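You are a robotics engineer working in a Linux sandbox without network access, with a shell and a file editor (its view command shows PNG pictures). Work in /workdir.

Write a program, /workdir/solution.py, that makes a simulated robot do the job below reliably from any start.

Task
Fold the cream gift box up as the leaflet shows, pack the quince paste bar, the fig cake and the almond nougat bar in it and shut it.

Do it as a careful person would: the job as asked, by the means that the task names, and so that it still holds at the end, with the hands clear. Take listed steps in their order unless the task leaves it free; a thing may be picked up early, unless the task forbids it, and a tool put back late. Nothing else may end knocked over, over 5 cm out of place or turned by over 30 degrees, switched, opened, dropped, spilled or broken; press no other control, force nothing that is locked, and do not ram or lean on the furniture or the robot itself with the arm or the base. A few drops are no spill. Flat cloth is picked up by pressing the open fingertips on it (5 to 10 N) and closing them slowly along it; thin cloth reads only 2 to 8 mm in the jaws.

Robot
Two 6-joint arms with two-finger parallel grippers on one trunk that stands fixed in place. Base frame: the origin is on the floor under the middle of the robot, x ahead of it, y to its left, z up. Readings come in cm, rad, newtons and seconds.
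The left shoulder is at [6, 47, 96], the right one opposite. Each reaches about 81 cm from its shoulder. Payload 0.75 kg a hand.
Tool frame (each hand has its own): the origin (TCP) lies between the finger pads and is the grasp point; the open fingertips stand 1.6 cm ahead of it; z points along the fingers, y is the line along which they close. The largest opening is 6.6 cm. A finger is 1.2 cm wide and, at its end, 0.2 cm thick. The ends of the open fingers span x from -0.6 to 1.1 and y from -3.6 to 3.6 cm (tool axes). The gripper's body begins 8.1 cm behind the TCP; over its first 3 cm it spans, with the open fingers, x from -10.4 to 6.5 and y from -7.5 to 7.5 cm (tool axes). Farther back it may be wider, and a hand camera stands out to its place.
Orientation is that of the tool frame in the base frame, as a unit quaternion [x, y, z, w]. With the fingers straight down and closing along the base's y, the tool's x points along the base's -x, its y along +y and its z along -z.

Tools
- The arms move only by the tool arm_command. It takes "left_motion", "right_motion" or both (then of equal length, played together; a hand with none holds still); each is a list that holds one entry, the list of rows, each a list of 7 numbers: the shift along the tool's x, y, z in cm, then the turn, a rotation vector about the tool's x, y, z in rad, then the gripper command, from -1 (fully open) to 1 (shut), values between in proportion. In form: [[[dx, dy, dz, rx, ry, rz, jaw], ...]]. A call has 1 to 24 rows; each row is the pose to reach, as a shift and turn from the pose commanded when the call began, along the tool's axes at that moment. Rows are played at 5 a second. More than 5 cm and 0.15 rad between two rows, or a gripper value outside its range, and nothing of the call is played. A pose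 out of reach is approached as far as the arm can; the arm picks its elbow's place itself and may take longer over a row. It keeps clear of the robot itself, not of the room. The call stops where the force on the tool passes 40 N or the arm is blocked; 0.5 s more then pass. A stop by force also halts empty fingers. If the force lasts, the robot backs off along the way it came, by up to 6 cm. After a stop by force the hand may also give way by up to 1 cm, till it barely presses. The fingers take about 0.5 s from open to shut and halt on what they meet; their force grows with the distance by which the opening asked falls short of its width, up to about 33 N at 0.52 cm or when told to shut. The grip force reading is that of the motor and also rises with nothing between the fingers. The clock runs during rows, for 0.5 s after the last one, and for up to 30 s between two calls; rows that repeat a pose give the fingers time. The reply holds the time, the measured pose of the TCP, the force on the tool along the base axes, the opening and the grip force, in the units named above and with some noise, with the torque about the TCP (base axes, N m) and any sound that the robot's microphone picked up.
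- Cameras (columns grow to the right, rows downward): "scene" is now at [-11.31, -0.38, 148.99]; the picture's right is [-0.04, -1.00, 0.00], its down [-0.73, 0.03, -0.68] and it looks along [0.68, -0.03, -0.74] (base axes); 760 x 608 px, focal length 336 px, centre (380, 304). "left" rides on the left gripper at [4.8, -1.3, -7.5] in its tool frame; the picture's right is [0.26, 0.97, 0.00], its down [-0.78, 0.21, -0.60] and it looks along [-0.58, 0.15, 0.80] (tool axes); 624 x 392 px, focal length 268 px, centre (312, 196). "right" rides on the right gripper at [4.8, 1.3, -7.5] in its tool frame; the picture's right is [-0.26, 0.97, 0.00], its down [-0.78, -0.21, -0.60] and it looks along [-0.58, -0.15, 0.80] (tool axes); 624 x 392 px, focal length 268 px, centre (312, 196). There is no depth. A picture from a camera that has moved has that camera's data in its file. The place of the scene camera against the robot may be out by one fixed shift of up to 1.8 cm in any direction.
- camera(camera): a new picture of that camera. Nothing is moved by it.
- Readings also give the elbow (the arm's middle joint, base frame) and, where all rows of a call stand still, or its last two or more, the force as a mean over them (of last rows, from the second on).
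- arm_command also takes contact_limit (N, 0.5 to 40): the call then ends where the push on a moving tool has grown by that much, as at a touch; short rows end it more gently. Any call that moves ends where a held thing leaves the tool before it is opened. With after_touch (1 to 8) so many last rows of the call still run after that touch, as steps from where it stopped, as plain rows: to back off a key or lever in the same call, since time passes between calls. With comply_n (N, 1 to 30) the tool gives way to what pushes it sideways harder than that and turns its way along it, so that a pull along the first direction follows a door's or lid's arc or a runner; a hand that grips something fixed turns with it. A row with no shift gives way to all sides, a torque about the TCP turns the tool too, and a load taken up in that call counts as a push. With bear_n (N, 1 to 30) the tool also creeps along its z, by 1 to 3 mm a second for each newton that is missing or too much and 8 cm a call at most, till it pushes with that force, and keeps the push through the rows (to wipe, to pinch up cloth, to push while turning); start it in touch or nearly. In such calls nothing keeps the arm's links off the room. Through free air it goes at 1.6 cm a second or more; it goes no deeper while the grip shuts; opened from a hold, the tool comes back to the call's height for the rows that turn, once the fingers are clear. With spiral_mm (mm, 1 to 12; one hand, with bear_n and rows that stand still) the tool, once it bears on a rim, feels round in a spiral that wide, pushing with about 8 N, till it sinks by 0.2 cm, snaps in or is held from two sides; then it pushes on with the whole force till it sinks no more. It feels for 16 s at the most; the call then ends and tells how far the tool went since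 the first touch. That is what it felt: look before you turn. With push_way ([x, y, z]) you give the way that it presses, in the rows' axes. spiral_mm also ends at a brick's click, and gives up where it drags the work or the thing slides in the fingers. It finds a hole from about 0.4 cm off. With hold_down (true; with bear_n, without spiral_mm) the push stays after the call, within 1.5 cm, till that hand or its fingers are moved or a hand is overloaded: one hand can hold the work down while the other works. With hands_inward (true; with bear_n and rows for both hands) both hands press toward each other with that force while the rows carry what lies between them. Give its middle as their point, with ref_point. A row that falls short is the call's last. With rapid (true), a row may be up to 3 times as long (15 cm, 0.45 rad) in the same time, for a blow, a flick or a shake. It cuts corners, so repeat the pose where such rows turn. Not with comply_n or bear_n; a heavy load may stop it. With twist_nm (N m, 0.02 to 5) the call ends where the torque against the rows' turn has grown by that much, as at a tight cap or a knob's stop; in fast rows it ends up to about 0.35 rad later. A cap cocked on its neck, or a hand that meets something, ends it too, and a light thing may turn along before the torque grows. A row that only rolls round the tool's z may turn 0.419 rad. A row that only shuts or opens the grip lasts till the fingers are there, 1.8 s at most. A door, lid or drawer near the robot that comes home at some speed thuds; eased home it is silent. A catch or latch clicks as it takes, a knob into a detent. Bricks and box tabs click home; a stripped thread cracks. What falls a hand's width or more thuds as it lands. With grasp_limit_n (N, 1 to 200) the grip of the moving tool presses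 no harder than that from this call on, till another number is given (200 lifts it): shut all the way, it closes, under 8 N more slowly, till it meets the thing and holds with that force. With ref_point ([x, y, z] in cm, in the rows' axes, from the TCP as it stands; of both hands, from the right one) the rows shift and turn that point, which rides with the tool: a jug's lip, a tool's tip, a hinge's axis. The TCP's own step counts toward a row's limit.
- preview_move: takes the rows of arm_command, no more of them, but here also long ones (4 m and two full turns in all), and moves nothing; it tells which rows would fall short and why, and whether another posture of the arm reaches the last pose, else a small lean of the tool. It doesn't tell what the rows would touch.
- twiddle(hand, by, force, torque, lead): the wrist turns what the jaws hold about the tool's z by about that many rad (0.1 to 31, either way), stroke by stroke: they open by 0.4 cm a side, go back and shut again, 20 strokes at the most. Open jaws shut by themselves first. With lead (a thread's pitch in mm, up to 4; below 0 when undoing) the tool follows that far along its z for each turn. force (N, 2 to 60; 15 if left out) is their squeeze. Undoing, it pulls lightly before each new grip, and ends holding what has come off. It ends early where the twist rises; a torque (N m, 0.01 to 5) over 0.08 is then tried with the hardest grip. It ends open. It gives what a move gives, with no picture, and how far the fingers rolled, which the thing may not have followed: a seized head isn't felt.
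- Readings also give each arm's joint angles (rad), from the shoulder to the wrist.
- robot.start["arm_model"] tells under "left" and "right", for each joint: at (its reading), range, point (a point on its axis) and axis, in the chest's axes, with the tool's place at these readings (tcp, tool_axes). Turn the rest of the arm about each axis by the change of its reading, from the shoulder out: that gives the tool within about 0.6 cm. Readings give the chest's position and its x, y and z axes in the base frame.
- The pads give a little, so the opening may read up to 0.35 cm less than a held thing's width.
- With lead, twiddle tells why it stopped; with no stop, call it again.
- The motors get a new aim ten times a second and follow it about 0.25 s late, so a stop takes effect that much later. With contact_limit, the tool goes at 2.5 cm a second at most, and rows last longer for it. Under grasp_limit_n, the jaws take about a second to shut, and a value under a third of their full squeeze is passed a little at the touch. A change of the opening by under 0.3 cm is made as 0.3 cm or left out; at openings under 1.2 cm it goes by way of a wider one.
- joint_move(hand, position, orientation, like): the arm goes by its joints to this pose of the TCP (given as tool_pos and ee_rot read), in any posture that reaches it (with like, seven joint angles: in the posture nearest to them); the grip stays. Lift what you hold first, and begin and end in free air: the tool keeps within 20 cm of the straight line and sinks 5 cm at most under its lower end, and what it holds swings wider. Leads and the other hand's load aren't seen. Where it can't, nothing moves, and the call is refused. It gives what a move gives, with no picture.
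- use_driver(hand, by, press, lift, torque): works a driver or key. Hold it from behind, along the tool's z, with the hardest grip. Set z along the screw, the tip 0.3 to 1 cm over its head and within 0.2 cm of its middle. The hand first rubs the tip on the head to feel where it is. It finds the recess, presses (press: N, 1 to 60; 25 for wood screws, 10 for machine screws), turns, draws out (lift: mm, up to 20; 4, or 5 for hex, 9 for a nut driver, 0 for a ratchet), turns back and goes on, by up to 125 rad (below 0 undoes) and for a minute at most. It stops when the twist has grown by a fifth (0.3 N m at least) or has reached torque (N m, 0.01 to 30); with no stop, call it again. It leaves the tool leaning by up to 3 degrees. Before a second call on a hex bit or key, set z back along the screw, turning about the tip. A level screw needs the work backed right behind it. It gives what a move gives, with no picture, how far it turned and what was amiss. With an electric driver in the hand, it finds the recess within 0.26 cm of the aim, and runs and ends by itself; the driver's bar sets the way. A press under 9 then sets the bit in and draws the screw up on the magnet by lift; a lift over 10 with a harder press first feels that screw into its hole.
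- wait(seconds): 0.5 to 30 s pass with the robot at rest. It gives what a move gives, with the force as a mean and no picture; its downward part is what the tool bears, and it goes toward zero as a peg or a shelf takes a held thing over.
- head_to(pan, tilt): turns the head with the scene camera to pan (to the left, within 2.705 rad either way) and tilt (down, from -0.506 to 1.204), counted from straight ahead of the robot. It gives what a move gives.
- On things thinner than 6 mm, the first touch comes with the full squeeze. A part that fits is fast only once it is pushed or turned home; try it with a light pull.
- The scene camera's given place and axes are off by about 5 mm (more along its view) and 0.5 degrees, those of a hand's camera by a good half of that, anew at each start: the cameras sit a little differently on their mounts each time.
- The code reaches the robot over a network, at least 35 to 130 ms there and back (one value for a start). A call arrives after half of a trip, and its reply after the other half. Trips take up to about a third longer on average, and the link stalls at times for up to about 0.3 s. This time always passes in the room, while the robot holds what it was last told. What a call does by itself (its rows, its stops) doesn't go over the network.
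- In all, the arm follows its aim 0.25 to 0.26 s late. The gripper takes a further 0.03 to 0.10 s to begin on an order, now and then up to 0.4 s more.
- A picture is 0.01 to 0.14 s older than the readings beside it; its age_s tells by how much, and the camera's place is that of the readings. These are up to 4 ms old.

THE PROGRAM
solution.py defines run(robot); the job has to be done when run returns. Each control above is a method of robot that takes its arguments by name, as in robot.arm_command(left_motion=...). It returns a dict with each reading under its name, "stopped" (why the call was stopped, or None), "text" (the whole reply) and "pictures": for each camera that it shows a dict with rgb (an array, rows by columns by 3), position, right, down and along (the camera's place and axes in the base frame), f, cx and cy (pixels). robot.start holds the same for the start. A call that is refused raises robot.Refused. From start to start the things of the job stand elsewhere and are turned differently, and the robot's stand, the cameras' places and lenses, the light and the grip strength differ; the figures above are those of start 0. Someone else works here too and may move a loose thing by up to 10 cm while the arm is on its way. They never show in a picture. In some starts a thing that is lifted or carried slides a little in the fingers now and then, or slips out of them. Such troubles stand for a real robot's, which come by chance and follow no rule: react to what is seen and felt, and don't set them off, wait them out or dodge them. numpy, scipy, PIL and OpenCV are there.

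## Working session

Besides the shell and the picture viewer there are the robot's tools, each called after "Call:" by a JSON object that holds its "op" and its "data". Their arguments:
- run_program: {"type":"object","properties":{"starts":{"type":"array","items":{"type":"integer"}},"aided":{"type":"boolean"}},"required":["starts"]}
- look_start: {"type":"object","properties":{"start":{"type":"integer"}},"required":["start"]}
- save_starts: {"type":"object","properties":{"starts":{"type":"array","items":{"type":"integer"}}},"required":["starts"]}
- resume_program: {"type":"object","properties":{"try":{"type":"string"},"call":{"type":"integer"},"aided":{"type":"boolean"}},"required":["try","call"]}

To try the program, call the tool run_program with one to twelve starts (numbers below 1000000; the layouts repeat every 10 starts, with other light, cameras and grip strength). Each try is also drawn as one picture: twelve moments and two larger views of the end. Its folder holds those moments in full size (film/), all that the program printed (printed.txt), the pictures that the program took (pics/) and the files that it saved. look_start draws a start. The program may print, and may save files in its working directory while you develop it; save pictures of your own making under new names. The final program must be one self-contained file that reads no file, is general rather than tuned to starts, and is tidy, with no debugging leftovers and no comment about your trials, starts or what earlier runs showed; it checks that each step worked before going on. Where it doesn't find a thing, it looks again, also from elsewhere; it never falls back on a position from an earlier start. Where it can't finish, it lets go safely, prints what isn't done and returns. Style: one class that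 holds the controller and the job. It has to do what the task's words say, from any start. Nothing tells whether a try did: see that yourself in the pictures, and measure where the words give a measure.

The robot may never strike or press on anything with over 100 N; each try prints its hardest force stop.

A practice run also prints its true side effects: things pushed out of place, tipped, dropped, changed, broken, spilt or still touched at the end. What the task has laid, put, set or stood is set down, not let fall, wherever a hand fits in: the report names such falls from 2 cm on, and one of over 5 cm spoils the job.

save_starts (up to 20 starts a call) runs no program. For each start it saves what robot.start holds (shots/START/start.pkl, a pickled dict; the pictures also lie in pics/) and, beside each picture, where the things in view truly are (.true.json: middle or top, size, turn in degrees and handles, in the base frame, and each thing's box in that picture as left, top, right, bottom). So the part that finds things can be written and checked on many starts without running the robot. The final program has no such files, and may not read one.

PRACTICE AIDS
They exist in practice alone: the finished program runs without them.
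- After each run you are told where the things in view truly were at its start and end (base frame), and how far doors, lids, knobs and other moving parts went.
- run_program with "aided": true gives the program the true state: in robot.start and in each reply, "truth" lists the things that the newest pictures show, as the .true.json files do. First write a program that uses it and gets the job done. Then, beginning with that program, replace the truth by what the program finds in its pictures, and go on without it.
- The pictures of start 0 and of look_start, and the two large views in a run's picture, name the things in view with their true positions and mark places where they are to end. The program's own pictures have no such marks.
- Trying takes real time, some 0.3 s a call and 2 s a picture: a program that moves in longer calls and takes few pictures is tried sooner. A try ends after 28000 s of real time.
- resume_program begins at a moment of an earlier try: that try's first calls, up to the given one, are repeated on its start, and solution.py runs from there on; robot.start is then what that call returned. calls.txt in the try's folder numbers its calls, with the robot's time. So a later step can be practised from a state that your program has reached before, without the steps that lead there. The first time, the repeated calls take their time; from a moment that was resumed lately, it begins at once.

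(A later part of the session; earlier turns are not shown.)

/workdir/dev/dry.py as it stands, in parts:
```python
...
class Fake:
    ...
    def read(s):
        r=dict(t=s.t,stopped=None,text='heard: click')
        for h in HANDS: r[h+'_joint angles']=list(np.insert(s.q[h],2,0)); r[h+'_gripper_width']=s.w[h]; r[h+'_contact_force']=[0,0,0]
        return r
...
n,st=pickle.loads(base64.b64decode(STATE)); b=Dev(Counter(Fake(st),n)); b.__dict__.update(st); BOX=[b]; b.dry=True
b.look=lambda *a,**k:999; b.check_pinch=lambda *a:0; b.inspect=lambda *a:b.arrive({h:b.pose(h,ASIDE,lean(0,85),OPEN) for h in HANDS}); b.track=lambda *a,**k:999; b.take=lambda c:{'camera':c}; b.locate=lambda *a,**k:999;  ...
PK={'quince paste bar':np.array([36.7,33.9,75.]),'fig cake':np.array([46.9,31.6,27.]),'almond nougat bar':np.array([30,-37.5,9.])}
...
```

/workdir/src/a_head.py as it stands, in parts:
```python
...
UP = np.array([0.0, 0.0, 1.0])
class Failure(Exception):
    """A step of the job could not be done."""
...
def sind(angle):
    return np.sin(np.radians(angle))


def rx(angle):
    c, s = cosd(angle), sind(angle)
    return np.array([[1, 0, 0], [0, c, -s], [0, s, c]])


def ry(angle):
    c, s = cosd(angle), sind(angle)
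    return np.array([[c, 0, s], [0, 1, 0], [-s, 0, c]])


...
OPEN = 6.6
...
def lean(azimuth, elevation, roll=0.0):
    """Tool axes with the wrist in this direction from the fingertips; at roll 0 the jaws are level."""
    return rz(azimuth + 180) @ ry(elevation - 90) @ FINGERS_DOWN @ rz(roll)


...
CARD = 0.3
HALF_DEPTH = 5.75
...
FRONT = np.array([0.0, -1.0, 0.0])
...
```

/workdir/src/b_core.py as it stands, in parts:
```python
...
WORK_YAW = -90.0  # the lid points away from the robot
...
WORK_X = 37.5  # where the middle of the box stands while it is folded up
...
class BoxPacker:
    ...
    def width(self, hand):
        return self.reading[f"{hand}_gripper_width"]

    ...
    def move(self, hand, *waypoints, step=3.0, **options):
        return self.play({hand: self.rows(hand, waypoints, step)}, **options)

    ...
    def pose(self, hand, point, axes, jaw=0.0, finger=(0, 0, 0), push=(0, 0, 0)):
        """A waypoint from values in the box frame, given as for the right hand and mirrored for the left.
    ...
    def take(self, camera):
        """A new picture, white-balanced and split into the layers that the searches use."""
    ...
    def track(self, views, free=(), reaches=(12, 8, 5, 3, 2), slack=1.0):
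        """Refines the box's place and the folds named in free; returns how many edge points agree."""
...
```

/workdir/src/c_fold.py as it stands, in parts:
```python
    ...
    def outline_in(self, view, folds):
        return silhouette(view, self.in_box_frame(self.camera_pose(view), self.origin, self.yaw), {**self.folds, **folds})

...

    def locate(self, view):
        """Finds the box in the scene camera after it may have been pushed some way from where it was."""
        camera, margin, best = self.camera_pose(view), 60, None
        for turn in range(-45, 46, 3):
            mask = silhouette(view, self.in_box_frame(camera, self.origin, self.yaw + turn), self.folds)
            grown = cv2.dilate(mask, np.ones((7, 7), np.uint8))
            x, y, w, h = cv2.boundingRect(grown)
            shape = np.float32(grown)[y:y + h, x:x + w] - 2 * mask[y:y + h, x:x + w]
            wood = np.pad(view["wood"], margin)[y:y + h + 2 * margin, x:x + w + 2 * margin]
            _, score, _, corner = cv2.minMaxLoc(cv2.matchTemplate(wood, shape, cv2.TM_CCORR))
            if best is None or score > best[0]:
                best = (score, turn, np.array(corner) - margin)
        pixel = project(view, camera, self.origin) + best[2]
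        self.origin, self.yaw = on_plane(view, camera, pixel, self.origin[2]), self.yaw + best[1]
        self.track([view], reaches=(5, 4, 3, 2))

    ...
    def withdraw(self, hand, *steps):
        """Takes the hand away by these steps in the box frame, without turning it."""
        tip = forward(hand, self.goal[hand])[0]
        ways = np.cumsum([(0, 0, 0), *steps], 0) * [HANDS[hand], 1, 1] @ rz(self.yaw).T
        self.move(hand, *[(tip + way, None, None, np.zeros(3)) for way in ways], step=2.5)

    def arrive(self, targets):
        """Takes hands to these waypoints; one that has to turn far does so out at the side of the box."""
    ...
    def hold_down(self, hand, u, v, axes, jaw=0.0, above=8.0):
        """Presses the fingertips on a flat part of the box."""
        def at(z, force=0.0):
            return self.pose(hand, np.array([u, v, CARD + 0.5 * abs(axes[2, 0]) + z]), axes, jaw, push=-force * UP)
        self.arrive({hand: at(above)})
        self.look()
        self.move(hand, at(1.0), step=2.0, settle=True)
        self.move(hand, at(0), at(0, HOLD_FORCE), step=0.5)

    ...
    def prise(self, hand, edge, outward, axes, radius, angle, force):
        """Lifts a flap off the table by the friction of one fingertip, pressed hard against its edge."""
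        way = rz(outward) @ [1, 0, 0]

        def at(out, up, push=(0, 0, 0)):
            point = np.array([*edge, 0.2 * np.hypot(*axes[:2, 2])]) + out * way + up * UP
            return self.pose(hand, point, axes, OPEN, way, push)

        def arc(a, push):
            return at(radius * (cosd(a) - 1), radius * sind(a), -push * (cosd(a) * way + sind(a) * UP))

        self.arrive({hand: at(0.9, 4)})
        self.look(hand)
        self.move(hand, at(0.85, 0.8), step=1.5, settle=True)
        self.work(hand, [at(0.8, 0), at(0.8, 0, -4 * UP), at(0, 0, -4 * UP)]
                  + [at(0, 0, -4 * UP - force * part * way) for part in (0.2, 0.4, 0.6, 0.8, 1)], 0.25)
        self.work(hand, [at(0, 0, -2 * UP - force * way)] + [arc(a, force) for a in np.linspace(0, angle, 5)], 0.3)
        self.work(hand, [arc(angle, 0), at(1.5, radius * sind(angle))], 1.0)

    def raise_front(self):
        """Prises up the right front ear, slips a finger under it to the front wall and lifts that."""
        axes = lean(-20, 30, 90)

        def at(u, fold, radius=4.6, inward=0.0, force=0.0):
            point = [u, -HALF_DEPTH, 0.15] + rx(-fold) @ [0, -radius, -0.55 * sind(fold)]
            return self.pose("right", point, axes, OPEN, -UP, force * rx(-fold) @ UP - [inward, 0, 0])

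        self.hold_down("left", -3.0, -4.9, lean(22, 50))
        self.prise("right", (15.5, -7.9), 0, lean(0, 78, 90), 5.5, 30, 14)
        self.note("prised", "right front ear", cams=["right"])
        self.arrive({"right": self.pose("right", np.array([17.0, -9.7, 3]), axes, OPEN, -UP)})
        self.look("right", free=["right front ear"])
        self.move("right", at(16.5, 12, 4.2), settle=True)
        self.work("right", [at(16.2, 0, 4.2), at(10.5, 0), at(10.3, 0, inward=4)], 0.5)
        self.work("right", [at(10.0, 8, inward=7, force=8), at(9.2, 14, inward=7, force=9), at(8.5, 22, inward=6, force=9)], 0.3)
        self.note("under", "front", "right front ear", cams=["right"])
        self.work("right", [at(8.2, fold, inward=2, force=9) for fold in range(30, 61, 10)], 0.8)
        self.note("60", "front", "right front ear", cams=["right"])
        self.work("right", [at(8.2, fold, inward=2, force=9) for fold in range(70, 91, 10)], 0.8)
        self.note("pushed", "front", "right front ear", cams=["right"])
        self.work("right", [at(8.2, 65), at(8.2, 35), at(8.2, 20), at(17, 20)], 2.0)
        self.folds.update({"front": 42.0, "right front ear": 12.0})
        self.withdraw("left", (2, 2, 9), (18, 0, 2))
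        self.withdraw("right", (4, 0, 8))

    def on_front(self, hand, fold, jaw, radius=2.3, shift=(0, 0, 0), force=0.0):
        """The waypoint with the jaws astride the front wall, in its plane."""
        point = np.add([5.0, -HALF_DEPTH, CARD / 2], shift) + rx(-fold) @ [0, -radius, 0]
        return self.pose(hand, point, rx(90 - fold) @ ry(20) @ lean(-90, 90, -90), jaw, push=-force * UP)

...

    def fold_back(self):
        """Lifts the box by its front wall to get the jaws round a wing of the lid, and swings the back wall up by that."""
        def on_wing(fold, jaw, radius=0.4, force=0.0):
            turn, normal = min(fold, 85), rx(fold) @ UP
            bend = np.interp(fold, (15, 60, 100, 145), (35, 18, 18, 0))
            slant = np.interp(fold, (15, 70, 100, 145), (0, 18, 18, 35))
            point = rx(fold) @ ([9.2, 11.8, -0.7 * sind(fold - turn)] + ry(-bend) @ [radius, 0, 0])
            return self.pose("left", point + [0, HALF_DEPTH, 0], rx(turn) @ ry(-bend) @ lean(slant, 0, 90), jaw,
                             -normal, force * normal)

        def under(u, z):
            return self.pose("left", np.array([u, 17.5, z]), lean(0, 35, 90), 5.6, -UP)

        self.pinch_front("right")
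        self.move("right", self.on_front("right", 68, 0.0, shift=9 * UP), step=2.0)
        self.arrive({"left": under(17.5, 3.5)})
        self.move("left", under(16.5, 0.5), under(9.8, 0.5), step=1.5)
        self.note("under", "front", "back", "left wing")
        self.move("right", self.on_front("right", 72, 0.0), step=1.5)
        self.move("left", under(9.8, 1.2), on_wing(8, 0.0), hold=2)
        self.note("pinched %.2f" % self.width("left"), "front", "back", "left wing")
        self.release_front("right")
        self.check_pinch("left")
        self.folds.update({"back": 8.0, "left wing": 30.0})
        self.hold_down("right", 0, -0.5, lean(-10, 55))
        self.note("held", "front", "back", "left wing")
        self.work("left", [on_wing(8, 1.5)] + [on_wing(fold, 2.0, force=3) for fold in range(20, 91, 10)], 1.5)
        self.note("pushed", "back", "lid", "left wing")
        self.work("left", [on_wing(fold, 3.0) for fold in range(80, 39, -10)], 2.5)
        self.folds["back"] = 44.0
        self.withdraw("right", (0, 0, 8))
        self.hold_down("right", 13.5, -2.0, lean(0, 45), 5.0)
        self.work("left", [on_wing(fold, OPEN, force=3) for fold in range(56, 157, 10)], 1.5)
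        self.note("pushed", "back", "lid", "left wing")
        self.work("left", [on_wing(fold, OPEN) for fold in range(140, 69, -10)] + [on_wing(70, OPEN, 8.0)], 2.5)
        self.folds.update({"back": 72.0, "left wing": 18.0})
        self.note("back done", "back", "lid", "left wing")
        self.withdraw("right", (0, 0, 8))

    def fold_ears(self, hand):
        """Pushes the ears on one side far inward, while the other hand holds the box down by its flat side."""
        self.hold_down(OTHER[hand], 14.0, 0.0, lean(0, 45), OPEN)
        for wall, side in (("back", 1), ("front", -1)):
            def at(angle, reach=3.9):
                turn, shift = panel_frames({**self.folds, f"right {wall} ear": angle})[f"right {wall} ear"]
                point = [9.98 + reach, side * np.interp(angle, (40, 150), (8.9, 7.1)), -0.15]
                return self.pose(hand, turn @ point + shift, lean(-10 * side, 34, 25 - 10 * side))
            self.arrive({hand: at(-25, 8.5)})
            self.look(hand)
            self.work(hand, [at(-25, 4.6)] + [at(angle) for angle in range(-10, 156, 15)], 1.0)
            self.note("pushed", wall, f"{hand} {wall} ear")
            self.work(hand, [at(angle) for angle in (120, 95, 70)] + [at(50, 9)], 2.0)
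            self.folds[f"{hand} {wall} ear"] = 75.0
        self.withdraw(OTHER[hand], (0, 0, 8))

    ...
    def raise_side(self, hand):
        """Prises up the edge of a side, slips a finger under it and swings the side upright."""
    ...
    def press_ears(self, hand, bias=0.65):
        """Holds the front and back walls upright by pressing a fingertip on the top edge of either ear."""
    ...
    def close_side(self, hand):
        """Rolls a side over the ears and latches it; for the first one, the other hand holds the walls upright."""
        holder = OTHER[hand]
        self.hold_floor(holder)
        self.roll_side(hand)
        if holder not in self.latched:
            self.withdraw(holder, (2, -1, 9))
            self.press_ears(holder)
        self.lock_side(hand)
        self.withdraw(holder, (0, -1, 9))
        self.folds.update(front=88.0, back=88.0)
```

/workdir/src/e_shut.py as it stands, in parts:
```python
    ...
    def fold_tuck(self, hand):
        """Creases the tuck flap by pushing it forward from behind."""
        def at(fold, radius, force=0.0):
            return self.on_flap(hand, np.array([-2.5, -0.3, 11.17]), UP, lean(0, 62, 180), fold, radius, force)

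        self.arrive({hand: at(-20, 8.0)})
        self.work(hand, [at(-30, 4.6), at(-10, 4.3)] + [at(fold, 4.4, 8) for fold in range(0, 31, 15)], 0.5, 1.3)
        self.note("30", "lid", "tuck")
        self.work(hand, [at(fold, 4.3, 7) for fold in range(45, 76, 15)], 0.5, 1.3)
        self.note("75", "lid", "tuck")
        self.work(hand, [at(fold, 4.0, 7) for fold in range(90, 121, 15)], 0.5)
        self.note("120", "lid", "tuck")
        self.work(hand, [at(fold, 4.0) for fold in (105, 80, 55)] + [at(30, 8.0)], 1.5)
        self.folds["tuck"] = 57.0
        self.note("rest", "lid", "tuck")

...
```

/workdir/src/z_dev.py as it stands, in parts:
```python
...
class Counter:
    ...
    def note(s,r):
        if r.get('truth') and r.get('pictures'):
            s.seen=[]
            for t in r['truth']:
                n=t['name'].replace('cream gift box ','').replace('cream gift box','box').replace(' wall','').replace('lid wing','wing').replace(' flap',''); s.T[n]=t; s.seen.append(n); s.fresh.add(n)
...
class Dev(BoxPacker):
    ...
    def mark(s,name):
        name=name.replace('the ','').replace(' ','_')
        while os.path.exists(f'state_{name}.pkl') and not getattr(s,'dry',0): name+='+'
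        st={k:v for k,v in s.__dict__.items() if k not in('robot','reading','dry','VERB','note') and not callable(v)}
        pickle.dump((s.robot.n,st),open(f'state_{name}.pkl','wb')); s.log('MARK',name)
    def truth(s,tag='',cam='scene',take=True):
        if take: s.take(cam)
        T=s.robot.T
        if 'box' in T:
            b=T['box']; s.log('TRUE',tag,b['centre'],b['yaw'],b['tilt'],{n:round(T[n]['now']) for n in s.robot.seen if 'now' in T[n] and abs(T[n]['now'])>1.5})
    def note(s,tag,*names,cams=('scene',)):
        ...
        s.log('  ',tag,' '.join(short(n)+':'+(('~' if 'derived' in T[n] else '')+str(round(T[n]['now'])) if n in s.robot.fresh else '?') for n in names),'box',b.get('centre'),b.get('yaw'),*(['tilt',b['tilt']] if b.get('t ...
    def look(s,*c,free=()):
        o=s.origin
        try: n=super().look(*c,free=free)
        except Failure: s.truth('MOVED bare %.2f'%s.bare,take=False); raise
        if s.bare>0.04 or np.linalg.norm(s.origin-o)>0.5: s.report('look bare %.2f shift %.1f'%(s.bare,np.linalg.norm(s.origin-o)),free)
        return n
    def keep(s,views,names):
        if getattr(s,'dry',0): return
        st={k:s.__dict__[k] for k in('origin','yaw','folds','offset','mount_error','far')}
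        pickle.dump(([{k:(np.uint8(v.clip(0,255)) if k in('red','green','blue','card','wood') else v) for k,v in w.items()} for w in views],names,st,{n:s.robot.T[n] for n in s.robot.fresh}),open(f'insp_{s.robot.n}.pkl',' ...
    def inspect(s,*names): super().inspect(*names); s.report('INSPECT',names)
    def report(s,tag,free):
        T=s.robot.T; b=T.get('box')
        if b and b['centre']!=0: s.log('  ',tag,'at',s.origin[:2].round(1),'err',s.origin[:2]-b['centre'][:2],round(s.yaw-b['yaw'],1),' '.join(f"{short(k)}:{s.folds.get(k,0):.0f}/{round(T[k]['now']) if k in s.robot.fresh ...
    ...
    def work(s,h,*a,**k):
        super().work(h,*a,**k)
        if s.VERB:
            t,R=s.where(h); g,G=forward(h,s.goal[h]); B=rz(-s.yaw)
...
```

```bash
cd /workdir && python3 - <<'E'
s=open('src/c_fold.py').read()
a=s.index('    def look'); b=s.index('    def locate')
s=s[:a]+'''    def confirm(self):
        """Makes sure, just before a hand touches it, that the box is still in its place."""
        view = self.take("scene")
        inside = cv2.erode(self.outline_in(view, {}), np.ones((5, 5), np.uint8))
        bare, card = ((view[key] * inside).sum() for key in ("wood", "card"))
        self.bare = bare / (bare + card + 1)
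        if bare > 0.12 * (bare + card) + 40:
            raise Failure("the box has moved")

'''+s[b:]
s=s.replace('''        self.arrive({hand: at(0.9, 4)})
        self.look(hand)
''','''        self.arrive({hand: at(0.9, 4)})
        self.track([self.take(hand)], reaches=(8, 5, 3, 2), slack=0.3)
''')
s=s.replace('''        self.look("right", free=["right front ear"])
''','')
s=s.replace("            self.look(hand)\n","").replace("        self.look(hand)\n","").replace("self.look()","self.confirm()")
a=s.index('    def on_front'); b=s.index('    def fold_back')
s=s[:a]+'''    def on_front(self, fold, jaw, radius=2.9, shift=(0, 0, 0), force=0.0, slope=None):
        """The right hand's waypoint with its jaws astride the front wall.

        They lie in the wall's plane; or they keep this slope, with the outer fingertip on the wall.
        """
        point = np.add([5.0, -HALF_DEPTH, CARD / 2], shift) + rx(-fold) @ [0, -radius, 0]
        axes = rx(90 - (slope or fold)) @ ry(20) @ lean(-90, 90, -90)
        return self.pose("right", point, axes, jaw, FRONT * bool(slope), -force * UP)

    def check_pinch(self, hand, layers=1):
        if self.width(hand) < (layers - 0.75) * CARD:
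            raise Failure(f"the {hand} hand has missed the card")

    def pinch_front(self):
        """Takes the box by its front wall and sets it square in front of the robot; returns the wall's fold."""
        fold = max(self.folds["front"], 78)
        shift = (0, -3.0 * sind(max(70 - self.folds["front"], 0)), 0)
        jaw, deep = (4.0, 2.8) if self.latched else (5.6, 2.0)
        self.arrive({"right": self.on_front(fold, jaw, 9.0, shift)})
        self.confirm()
        self.move("right", self.on_front(fold, jaw, deep, shift), step=1.5)
        self.move("right", self.on_front(fold, 0.0, deep + 0.4, shift), self.on_front(fold, 0.0, 2.9, shift), hold=2)
        self.note("pinched %.2f" % self.width("right"), "front")
        self.check_pinch("right")
        self.origin, self.yaw = np.array([WORK_X, 0.0, self.origin[2]]), WORK_YAW
        self.move("right", self.on_front(fold, 0.0), step=1.0)
        return fold

    def release_front(self, fold):
        self.move("right", self.on_front(fold, 0.0), step=1.5)
        self.move("right", self.on_front(fold, 4.0), self.on_front(fold, 4.0), self.on_front(fold, 4.0, 9.0))

    def fold_front(self):
        """Bends the front wall nearly flat on the floor, so that it springs back to upright."""
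        def press(fold, force):
            return self.on_front(fold, np.interp(fold, (120, 165), (0, 3.4)), force=force,
                                 slope=np.interp(fold, (120, 165), (120, 88)))

        self.move("right", *[self.on_front(fold, 0.0, force=4) for fold in np.linspace(self.pinch_front(), 120, 5)])
        self.move("right", *[press(fold, 8) for fold in range(125, 171, 5)], hold=2)
        self.note("turned", "front")
        self.move("right", *[press(fold, 2) for fold in (160, 150)],
                  *[self.on_front(fold, 3.4, slope=88) for fold in (135, 115, 95, 70)], self.on_front(85, 3.4, 9.0), step=1.0)
        self.folds["front"] = 86.0
        self.note("rest", "front")

'''+s[b:]
a=s.index('    def fold_back'); b=s.index('    def fold_ears')
s=s[:a]+'''    def fold_back(self):
        """Lifts the box by its front wall to get the jaws round a wing of the lid, and swings the back wall up by that."""
        def on_wing(fold, jaw, force=0.0):
            normal, bend = rx(fold) @ UP, np.interp(fold, (15, 60), (35, 18))
            point = rx(fold) @ ([9.2, 11.8, 0] + ry(-bend) @ [0.4, 0, 0]) + [0, HALF_DEPTH, 0]
            axes = rx(min(fold, 85)) @ ry(-bend) @ lean(np.interp(fold, (15, 70), (0, 18)), 0, 90)
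            return self.pose("left", point, axes, jaw, -normal, force * normal)

        def on_lid(fold, u=8.0, force=0.0):
            normal = rx(fold) @ UP
            point = rx(fold) @ [u, 11.0, -np.interp(fold, (85, 150), (0, 0.6))] + [0, HALF_DEPTH, 0]
            slant, bend = np.interp(fold, (60, 100, 145), (16, 18, 38)), np.interp(fold, (60, 145), (10, 0))
            return self.pose("left", point, rx(min(fold, 85)) @ ry(-bend) @ lean(slant, 0, 90), OPEN, -normal, force * normal)

        def under(u, z):
            return self.pose("left", np.array([u, 17.5, z]), lean(0, 35, 90), 5.6, -UP)

        self.pinch_front()
        self.move("right", self.on_front(78, 0.0, shift=9 * UP), step=2.0)
        self.arrive({"left": under(17.5, 3.5)})
        self.move("left", under(16.5, 0.5), under(9.8, 0.5), step=1.5)
        self.note("under", "front", "back", "left wing")
        self.move("right", self.on_front(82, 0.0), step=1.5)
        self.move("left", under(9.8, 1.2), on_wing(8, 0.0), hold=2)
        self.note("pinched %.2f" % self.width("left"), "front", "back", "left wing")
        self.release_front(84)
        self.check_pinch("left")
        self.folds.update({"back": 8.0, "left wing": 30.0})
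        self.hold_down("right", 0, -0.5, lean(-10, 55))
        self.work("left", [on_wing(8, 1.5)] + [on_wing(fold, 2.0, force=3) for fold in range(20, 91, 10)], 1.5)
        self.note("pushed", "back", "lid", "left wing")
        self.work("left", [on_wing(fold, 3.0) for fold in range(80, 39, -10)], 2.5)
        self.folds.update({"back": 44.0, "left wing": 18.0})
        self.withdraw("right", (0, 0, 8))
        self.hold_down("right", 14.5, -2.5, lean(0, 45), 5.0)
        self.work("left", [on_lid(40)] + [on_lid(fold, force=3) for fold in range(56, 157, 10)] + [on_lid(160, force=9)] * 3, 1.5)
        self.note("pushed", "back", "lid", "left wing", "front")
        self.work("left", [on_lid(fold) for fold in range(150, 69, -10)] + [on_lid(70, 17.5)], 2.5)
        self.folds["back"] = 81.0
        self.note("back done", "back", "lid", "left wing", "front")
        self.withdraw("right", (0, 0, 8))

'''+s[b:]
s=s.replace('''        if holder not in self.latched:
            self.withdraw(holder, (2, -1, 9))
            self.press_ears(holder)
''','')
open('src/c_fold.py','w').write(s)
s=open('src/e_shut.py').read()
s=s.replace("self.look()","self.confirm()").replace("np.array([-2.5, -0.3, 11.17]), UP, lean(0, 62, 180)","np.array([-2.0, -0.3, 11.17]), UP, lean(0, 55)").replace("self.arrive({hand: at(-20, 8.0)})\n        self.work(hand, [at(-30, 4.6)","self.arrive({hand: at(-22, 7.0)})\n        self.work(hand, [at(-30, 4.6)").replace("[at(30, 8.0)], 1.5)","[at(35, 7.0)], 1.5)")
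open('src/e_shut.py','w').write(s)
s=open('src/z_dev.py').read()
a=s.index('    def look(s'); b=s.index('    def keep')
s=s[:a]+'''    def confirm(s):
        try: super().confirm()
        except Failure: s.truth('MOVED bare %.2f'%s.bare,take=False); raise
        if s.bare>0.06: s.report('confirm bare %.2f'%s.bare,())
'''+s[b:]
open('src/z_dev.py','w').write(s)
s=open('dev/dry.py').read()
s=s.replace("b.look=lambda","b.confirm=lambda")
open('dev/dry.py','w').write(s)
E
cat > dev/s22.py <<'E'
def script(b):
    b.fold_front(); b.inspect('front'); b.mark('front'); b.fold_back(); b.inspect('back','front'); b.mark('back')
    b.fold_ears('left'); b.inspect('left front ear','left back ear'); b.fold_ears('right'); b.inspect('right front ear','right back ear','front','back'); b.mark('ears')
    b.raise_side('left'); b.inspect('left outer','front','back'); b.mark('up'); b.close_side('left'); b.inspect('left outer','front','back'); b.mark('one')
E
python3 dev/mk.py dev/s22.py 058_start8 raising_front_wall && PARKED=2 python3 dev/dry.py | cut -c1-220 | grep -E 'front|back|dry|ROW|Error' | grep -v 'side\|fold_ears' | head -40
```

```text
058_start8 call 124
#127 fold_front/pinch_front 2 R.f+|front:0.3@1 R.f-|front:0.4@1
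#137 fold_front 19 R.f+|front:0.7@11
#144 fold_back/pinch_front 2 R.f-|front:-0.2@1 R.f+|front:-0.2@1
#148 fold_back/pinch_front 1 R.f+|front:-0.2@0 R.f-|front:-0.1@0
#149 fold_back 5 R.f-|front:0.7@1 R.f+|front:0.7@1
#153 fold_back 8 L.f+|left wing:0.1@5 L.f+|lid:0.5@7
#157 fold_back 6 R.f-|front:-0.5@5 R.f+|front:0.0@5
#162 fold_back/release_front 1 R.f-|front:-0.3@0 R.f+|front:-0.1@0
#167 fold_back 17 L.f+|left wing:-0.3@1
#176 fold_back/hold_down 4 R.f+|right front ear:-0.1@3 R.f+|right outer:0.8@3 R.f-|right outer:0.8@3
#177 fold_back/hold_down 6 R.f+|right front ear:-0.1@1 R.f+|right outer:-0.0@1 R.f-|right outer:-0.0@1 R.f+|right top:0.4@1 R.f-|right top:0.4@1 R.f-|right inner:0.7@1
#179 fold_back 30 L.f+|lid:-0.4@3 L.f+|left wing:-0.5@3
#187 fold_back/withdraw 8 R.f+|right front ear:-0.1@1 R.f-|right outer:-0.0@1 R.f+|right outer:-0.0@1 R.f+|right top:0.4@1 R.f-|right top:0.4@1 R.f+|right inner:0.7@1
dry ok, calls 198 time 272
```

```bash
cd /workdir && wc -l src/*.py && cat src/a_head.py
```

```text
  348 src/a_head.py
  406 src/b_core.py
  337 src/c_fold.py
  126 src/d_pack.py
  123 src/e_shut.py
   47 src/f_job.py
   97 src/z_dev.py
 1484 total
"""Folds a roll-end gift box from its flat blank, packs three sweets in it and shuts it.

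Lengths are in cm, angles in degrees (joint angles in rad), forces in N. The box frame has its
origin on the table under the middle of the box's floor, u to the right, v to the lid, z up.
"""
import itertools

import cv2
import numpy as np
from scipy.ndimage import gaussian_filter, map_coordinates
from scipy.optimize import least_squares
from scipy.spatial.transform import Rotation

HANDS = {"left": -1, "right": 1}
OTHER = {"left": "right", "right": "left"}
UP = np.array([0.0, 0.0, 1.0])


class Failure(Exception):
    """A step of the job could not be done."""


class OutOfReach(Failure):
    """An arm cannot take the pose asked of it."""


def unit(v):
    return np.asarray(v, float) / np.linalg.norm(v)


def wrap(angle, period=360.0):
    return (angle + period / 2) % period - period / 2


def cosd(angle):
    return np.cos(np.radians(angle))


def sind(angle):
    return np.sin(np.radians(angle))


def rx(angle):
    c, s = cosd(angle), sind(angle)
    return np.array([[1, 0, 0], [0, c, -s], [0, s, c]])


def ry(angle):
    c, s = cosd(angle), sind(angle)
    return np.array([[c, 0, s], [0, 1, 0], [-s, 0, c]])


def rz(angle):
    c, s = cosd(angle), sind(angle)
    return np.array([[c, -s, 0], [s, c, 0], [0, 0, 1]])


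def from_rotvec(v):
    return cv2.Rodrigues(np.array(v, float))[0]


def to_rotvec(matrix):
    return Rotation.from_matrix(matrix).as_rotvec()


# ---------------------------------------------------------------------------------------- arms

SHOULDER = np.array([6.0, -47.0, 96.0])
MIRROR = np.diag([1.0, -1.0, 1.0])
FINGERS_DOWN = np.diag([-1.0, 1.0, -1.0])
FLANGE = np.array([[0.0, 0, 1], [0, 1, 0], [-1, 0, 0]])
TIP = np.array([0.36, 0.0, 1.6])  # midway between the fingertips, in the tool frame
OPEN = 6.6
HAND_CORNERS = np.array([(x, y, z) for x, reach, z in ((-10.4, 2.3, -9.5), (-2.8, 7.5, -8.1), (2.5, 7.5, -8.1), (6.5, 2.4, -7.2))
                         for y in (-reach, reach)])
STAND = (19.5, 83.0)  # front and top of the platform that carries the arms
JOINT_LAG = np.array([0.002, 0.0135, 0.007, 0.003, 0.003, 0.003])  # friction over stiffness
JOINT_SAG = np.array([0.0, 0.013, -0.006, 0.0, 0.005, 0.0])
JOINT_STIFFNESS = np.array([85.0, 280.0, 270.0, 45.0, 100.0, 15.0])  # N m / rad


def lean(azimuth, elevation, roll=0.0):
    """Tool axes with the wrist in this direction from the fingertips; at roll 0 the jaws are level."""
    return rz(azimuth + 180) @ ry(elevation - 90) @ FINGERS_DOWN @ rz(roll)


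def forward(hand, q):
    """Fingertip point and tool axes at these joint angles."""
    a = np.degrees(q)
    upper = rz(a[0]) @ ry(a[1])
    fore = upper @ ry(a[2] - 90)
    axes = fore @ rx(a[3]) @ ry(a[4]) @ rx(a[5]) @ FLANGE
    tip = SHOULDER + upper @ [6, 0, 30] + fore @ [30, 0, 0] + axes @ (TIP + [0, 0, 20])
    return (MIRROR @ tip, MIRROR @ axes @ MIRROR) if hand == "left" else (tip, axes)


def inverse(hand, tip, axes):
    """Joint angles for this fingertip point and these tool axes."""
    if hand == "left":
        tip, axes = MIRROR @ tip, MIRROR @ axes @ MIRROR
    wrist = tip - axes @ (TIP + [0, 0, 20]) - SHOULDER
    upper, fore, crook = np.hypot(6, 30), 30.0, np.arctan2(6, 30)
    if np.linalg.norm(wrist) > 59.9:
        raise OutOfReach(f"the {hand} arm is too short")
    bend = np.arccos((wrist @ wrist - upper ** 2 - fore ** 2) / (2 * upper * fore))
    waist = np.arctan2(wrist[1], wrist[0])
    shoulder = (np.arctan2(np.hypot(*wrist[:2]), wrist[2]) - crook
                - np.arctan2(fore * np.sin(bend), upper + fore * np.cos(bend)))
    local = (rz(np.degrees(waist)) @ ry(np.degrees(shoulder + bend + crook) - 90)).T @ axes
    pitch = np.arccos(np.clip(local[0, 2], -1, 1))
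    twist = np.arctan2(local[1, 2], -local[2, 2])
    jaws = (rx(np.degrees(twist)) @ ry(np.degrees(pitch))).T @ local[:, 1]
    roll = np.arctan2(jaws[2], jaws[1])
    if shoulder > 1.17 or not 0.1 < pitch < 2.12 or max(abs(twist), abs(roll)) > 2.95:
        raise OutOfReach(f"a joint of the {hand} arm is at its limit: {np.round([shoulder, twist, pitch, roll], 2)}")
    return np.array([waist, shoulder, bend + crook, twist, pitch, roll])


def levers(hand, q):
    """For each joint, how the fingertip point moves per radian."""
    tip = forward(hand, q)[0]
    return np.array([forward(hand, q + 1e-5 * e)[0] - tip for e in np.eye(6)]) / 1e-5


# ----------------------------------------------------------------------------------------- box

CARD = 0.3
HALF_DEPTH = 5.75
LID_HINGE = np.array([0.0, 5.8, 5.43])
FRONT = np.array([0.0, -1.0, 0.0])


def both_halves(points):
    return points + [(-u, v) for u, v in points[::-1]]


def make_panels():
    """Each panel's parent, a point on its crease, the way outward from it, and its flat outline."""
    panels = {
        "floor": (None, (0, 0), (1, 0), both_halves([(10.33, -5.75), (10.33, 5.75)])),
        "front": ("floor", (0, -5.75), (0, -1), both_halves([(9.98, -11.05), (9.98, -5.75)])),
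        "back": ("floor", (0, 5.75), (0, 1), both_halves([(9.98, 5.75), (9.98, 11.03)])),
        "lid": ("back", (0, 11.03), (0, 1), both_halves([(9.2, 11.03), (9.2, 22.2)])),
        "tuck": ("lid", (0, 22.2), (0, 1), both_halves([(8.85, 22.2), (8.85, 25.2), (8.3, 26.4), (7.0, 26.95)])),
    }
    ear = [(9.98, 5.95), (15.0, 5.95), (15.5, 6.2), (15.5, 9.3), (12.8, 10.7), (9.98, 10.95)]
    for hand, side in HANDS.items():
        for name, parent, outline in (
                ("front ear", "front", [(u, -v) for u, v in ear]),
                ("back ear", "back", ear),
                ("outer", "floor", [(10.33, -5.75), (15.64, -5.75), (15.64, 5.75), (10.33, 5.75)]),
                ("top", f"{hand} outer", [(15.64, -5.6), (16.3, -5.6), (16.3, 5.6), (15.64, 5.6)]),
                ("inner", f"{hand} top", [(16.3, -5.45), (21.6, -5.3), (21.6, 5.3), (16.3, 5.45)]),
                ("wing", "lid", [(9.2, 11.1), (11.2, 12.2), (13.0, 14.6), (13.8, 17.2), (13.8, 20.3), (9.2, 21.6)])):
            panels[f"{hand} {name}"] = (parent, (side * outline[0][0], 0), (side, 0),
                                        [(side * u, v) for u, v in outline])
    return {name: (parent, np.array([*point, CARD / 2]), np.array([*way, 0.0]),
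                   np.array([(u, v, CARD / 2) for u, v in outline]))
            for name, (parent, point, way, outline) in panels.items()}


PANELS = make_panels()


def panel_frames(folds):
    """For each panel, the turn and shift that take its flat points to where these folds put them."""
    frames = {None: (np.eye(3), np.zeros(3))}
    for name, (parent, point, way, _) in PANELS.items():
        turn, shift = frames[parent]
        fold = from_rotvec(np.array([way[1], -way[0], 0]) * np.radians(folds.get(name, 0.0)))
        frames[name] = (turn @ fold, shift + turn @ (point - fold @ point))
    return frames


def rim_samples(outline, spacing=0.4):
    """Points along a convex outline, with the edge's direction and its outward normal at each."""
    rows = []
    for a, b in zip(outline, np.roll(outline, -1, 0)):
        count = int(np.linalg.norm(b - a) / spacing)
        normal = np.cross(unit(b - a), UP)
        normal *= np.sign(normal @ (a - outline.mean(0)))
        rows += [(a + (b - a) * (k + 0.5) / count, unit(b - a), normal) for k in range(count)]
    return np.array(rows)


RIMS = {name: rim_samples(panel[3]) for name, panel in PANELS.items()}
RIM_OWNER = np.concatenate([np.full(len(rim), k) for k, rim in enumerate(RIMS.values())])
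RIM = np.concatenate(list(RIMS.values()))


def folded(folds, points, owners):
    """Flat points of the blank, each on the panel with that number, after folding."""
    frames = panel_frames(folds)
    turns = np.array([frames[name][0] for name in PANELS])
    shifts = np.array([frames[name][1] for name in PANELS])
    return np.einsum("nij,nj->ni", turns[owners], points) + shifts[owners]


# ------------------------------------------------------------------------------------ pictures

# outlines of the two fingertips as the right hand's camera sees them, in the tool frame
FINGER_OUTLINES = np.array([[(0.6, 4.15, 1.62), (0.88, 3.3, 1.62), (-0.16, 3.3, 1.62), (-1.21, 3.68, 1.62)],
                            [(0.6, -4.37, 1.62), (0.88, -3.3, 1.62), (-0.16, -3.3, 1.62), (-1.3, -4.04, 1.62)]])


def project(view, pose, points):
    """Pixels of these points for a camera at this pose (position, axes); nan behind the camera."""
    d = (points - pose[0]) @ pose[1]
    depth = np.where(d[..., 2:] > 1.0, d[..., 2:], np.nan)
    return view["centre"] + view["f"] * d[..., :2] / depth


def on_plane(view, pose, pixels, height):
    """The points at this height that these pixels show; far away for pixels above the horizon."""
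    rays = (pixels - view["centre"]) / view["f"] @ pose[1][:, :2].T + pose[1][:, 2]
    return pose[0] + rays * (height - pose[0][2]) / np.minimum(rays[..., 2:], -1e-3)


def sample(image, pixels):
    pixels = np.nan_to_num(pixels, nan=-9.0)
    return map_coordinates(image, [pixels[..., 1], pixels[..., 0]], order=1, cval=0.0)


def silhouette(view, pose, folds):
    """Mask of the pixels that the card covers."""
    mask = np.zeros(view["blue"].shape, np.uint8)
    frames = panel_frames(folds)
    for name, panel in PANELS.items():
        turn, shift = frames[name]
        corners = np.concatenate([panel[3] + CARD / 2 * UP, panel[3] - CARD / 2 * UP]) @ turn.T + shift
        pixels = project(view, pose, corners)
        if np.isfinite(pixels).all():
            cv2.fillConvexPoly(mask, cv2.convexHull(np.int32(pixels * 16)), 1, shift=4)
    return mask


def match_rim(view, pose, folds, reach):
    """Finds the card's edge against the table within reach pixels of where it is expected.

    Returns the flat points that were found, their panels, their pixels and the edge's normals.
    """
    def seen(points):
        return project(view, pose, folded(folds, points, RIM_OWNER))

    middle = seen(RIM[:, 0])
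    normal = (seen(RIM[:, 0] + 0.05 * RIM[:, 1]) - middle)[:, ::-1] * [1, -1]
    normal /= np.linalg.norm(normal, axis=1, keepdims=True) + 1e-9
    normal *= np.sign(((seen(RIM[:, 0] + 0.05 * RIM[:, 2]) - middle) * normal).sum(1))[:, None]
    face = np.sign(((seen(RIM[:, 0] + 0.05 * UP) - middle) * normal).sum(1))
    points = RIM[:, 0] + np.nan_to_num(face)[:, None] * CARD / 2 * UP
    pixels = seen(points)
    covered = silhouette(view, pose, folds).astype(np.float32)
    keep = np.isfinite(pixels + normal).all(1)
    keep &= (sample(covered, pixels + 2 * normal) < 0.3) & (sample(covered, pixels + 4 * normal) < 0.3)
    points, owners, pixels, normal = points[keep], RIM_OWNER[keep], pixels[keep], normal[keep]

    steps = np.arange(-reach - 3, reach + 3.1, 0.5)
    line = pixels[:, None] + normal[:, None] * steps[:, None]
    blue, card, wood = (sample(view[key], line) for key in ("blue", "card", "wood"))
    drop = (blue[:, 4:-8] - blue[:, 8:-4]) * (card[:, :-12] > 0.5) * (wood[:, 12:] > 0.5)
    best = np.argmax(drop * np.exp(-0.5 * (steps[6:-6] / reach) ** 2), 1).clip(1, drop.shape[1] - 2)
    before, peak, after = (drop[np.arange(len(best)), best + k] for k in (-1, 0, 1))
    offset = steps[6:-6][best] + 0.5 * np.clip(0.5 * (before - after) / np.minimum(before - 2 * peak + after, -1e-3), -1, 1)
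    good = peak > 14
    return points[good], owners[good], (pixels + normal * offset[:, None])[good], normal[good]


def align(views, state, spread, reaches):
    """Fits the parameters x so that the card's outline lies on its edges in all the views.

    state(x) gives the cameras' poses in the box frame and the folds; spread is how far each
    parameter may well be from zero. Returns x, its covariance and the number of edge points that fit.
    """
    x = np.zeros(len(spread))
    prior = np.diag(1 / np.square(spread))
    information, fitting = prior, 0
    for reach in reaches:
        poses, folds = state(x)
        matches = [match_rim(view, pose, folds, reach) for view, pose in zip(views, poses)]

        def errors(y):
            poses, folds = state(y)
            return np.nan_to_num(np.concatenate([
                ((project(view, pose, folded(folds, points, owners)) - pixels) * normal).sum(1)
                for view, pose, (points, owners, pixels, normal) in zip(views, poses, matches)]))

        error = errors(x)
        slopes = np.column_stack([(errors(x + 1e-3 * s * e) - error) / (1e-3 * s)
                                  for s, e in zip(spread, np.eye(len(x)))])
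        for _ in range(5):
            weight = 0.2 / ((0.2 * reach) ** 2 + error ** 2)
            information = slopes.T @ (slopes * weight[:, None]) + prior
            step = -np.linalg.solve(information, slopes.T @ (weight * error) + prior @ x)
            x, error = x + step, error + slopes @ step
        fitting = int((abs(error) < 1.0).sum())
    return x, np.linalg.inv(information), fitting


def find_finger(view, pixels):
    """How far a fingertip's outline lies in the picture from these pixels."""
    points, normals = [], []
    for a, b in zip(pixels, pixels[1:]):
        normal = unit((b - a)[::-1] * [1, -1])
        normals += [normal * np.sign(normal @ (a - pixels.mean(0)))] * 12
        points += list(a + (b - a) * np.linspace(0.1, 0.9, 12)[:, None])
    points, normals = np.array(points), np.array(normals)
    shift = np.zeros(2)
    for span, step in ((24, 1.0), (1.2, 0.15)):
        grid = shift + np.array(list(itertools.product(np.arange(-span, span + 0.01, step), repeat=2)))
        inside, outside = (sample(view["red"], grid[:, None] + points + k * normals) for k in (-1, 1))
        dark = sample(view["red"], grid[:, None] + points - 4 * normals) < 70
        shift = grid[np.argmax((np.sqrt((outside - inside).clip(0)) * dark).sum(1))]
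    return shift


# ------------------------------------------------------------------------------------- packets

WRAPPERS = {"quince paste bar": (0.585, 0.304, 0.111), "fig cake": (0.385, 0.23, 0.385),
            "almond nougat bar": (0.308, 0.452, 0.24)}  # shares of red, green and blue
PACKET = np.array([7.8, 4.2, 2.1])


def match_packet(view, pose, name, middle, span, cell, yaws):
    """Looks for a packet's top, a white label in a frame of its wrapper's colour, within span of this point.

    Returns how well it fits, and the x, y and yaw at which it fits best.
    """
    half, reach = int(6 / cell), int((span + 6) / cell)
    x, y = np.mgrid[-reach:reach + 1, -reach:reach + 1] * cell
    pixels = project(view, pose, middle + np.dstack([x, y, 0 * x]))
    rgb = np.dstack([sample(view[key], pixels) for key in ("red", "green", "blue")])
    light = rgb.sum(2)
    wrapper, white = (np.clip(1.6 - np.linalg.norm(rgb / (light[..., None] + 1) - colour, axis=2) / 0.06, 0, 1)
                      for colour in (WRAPPERS[name], 1 / 3))
    layers = np.float32(np.dstack([wrapper, white * np.clip(light / 200 - 0.7, 0, 1)]))
    x, y = np.mgrid[-half:half + 1, -half:half + 1] * cell
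    best = (0.0, None)
    for yaw in yaws:
        along, across = abs(x * cosd(yaw) + y * sind(yaw)), abs(y * cosd(yaw) - x * sind(yaw))
        top, label = (np.clip(np.minimum(part * PACKET[0] - along, part * PACKET[1] - across) / cell + 0.5, 0, 1)
                      for part in (0.5, 0.35))
        round_it = np.maximum(along - PACKET[0] / 2, across - PACKET[1] / 2) > 1.4
        frame, label, round_it = (mask / mask.sum() for mask in (top - label, label, round_it))
        shape = np.float32(np.dstack([frame + 0.2 * label - round_it, 0.8 * label - 0.6 * frame - 0.2 * round_it]))
        _, score, _, (column, row) = cv2.minMaxLoc(cv2.matchTemplate(layers, shape, cv2.TM_CCORR))
        if score > best[0]:
            best = (score, np.array([*(middle[:2] + (np.array([row, column]) + half - reach) * cell), yaw]))
    return best
```

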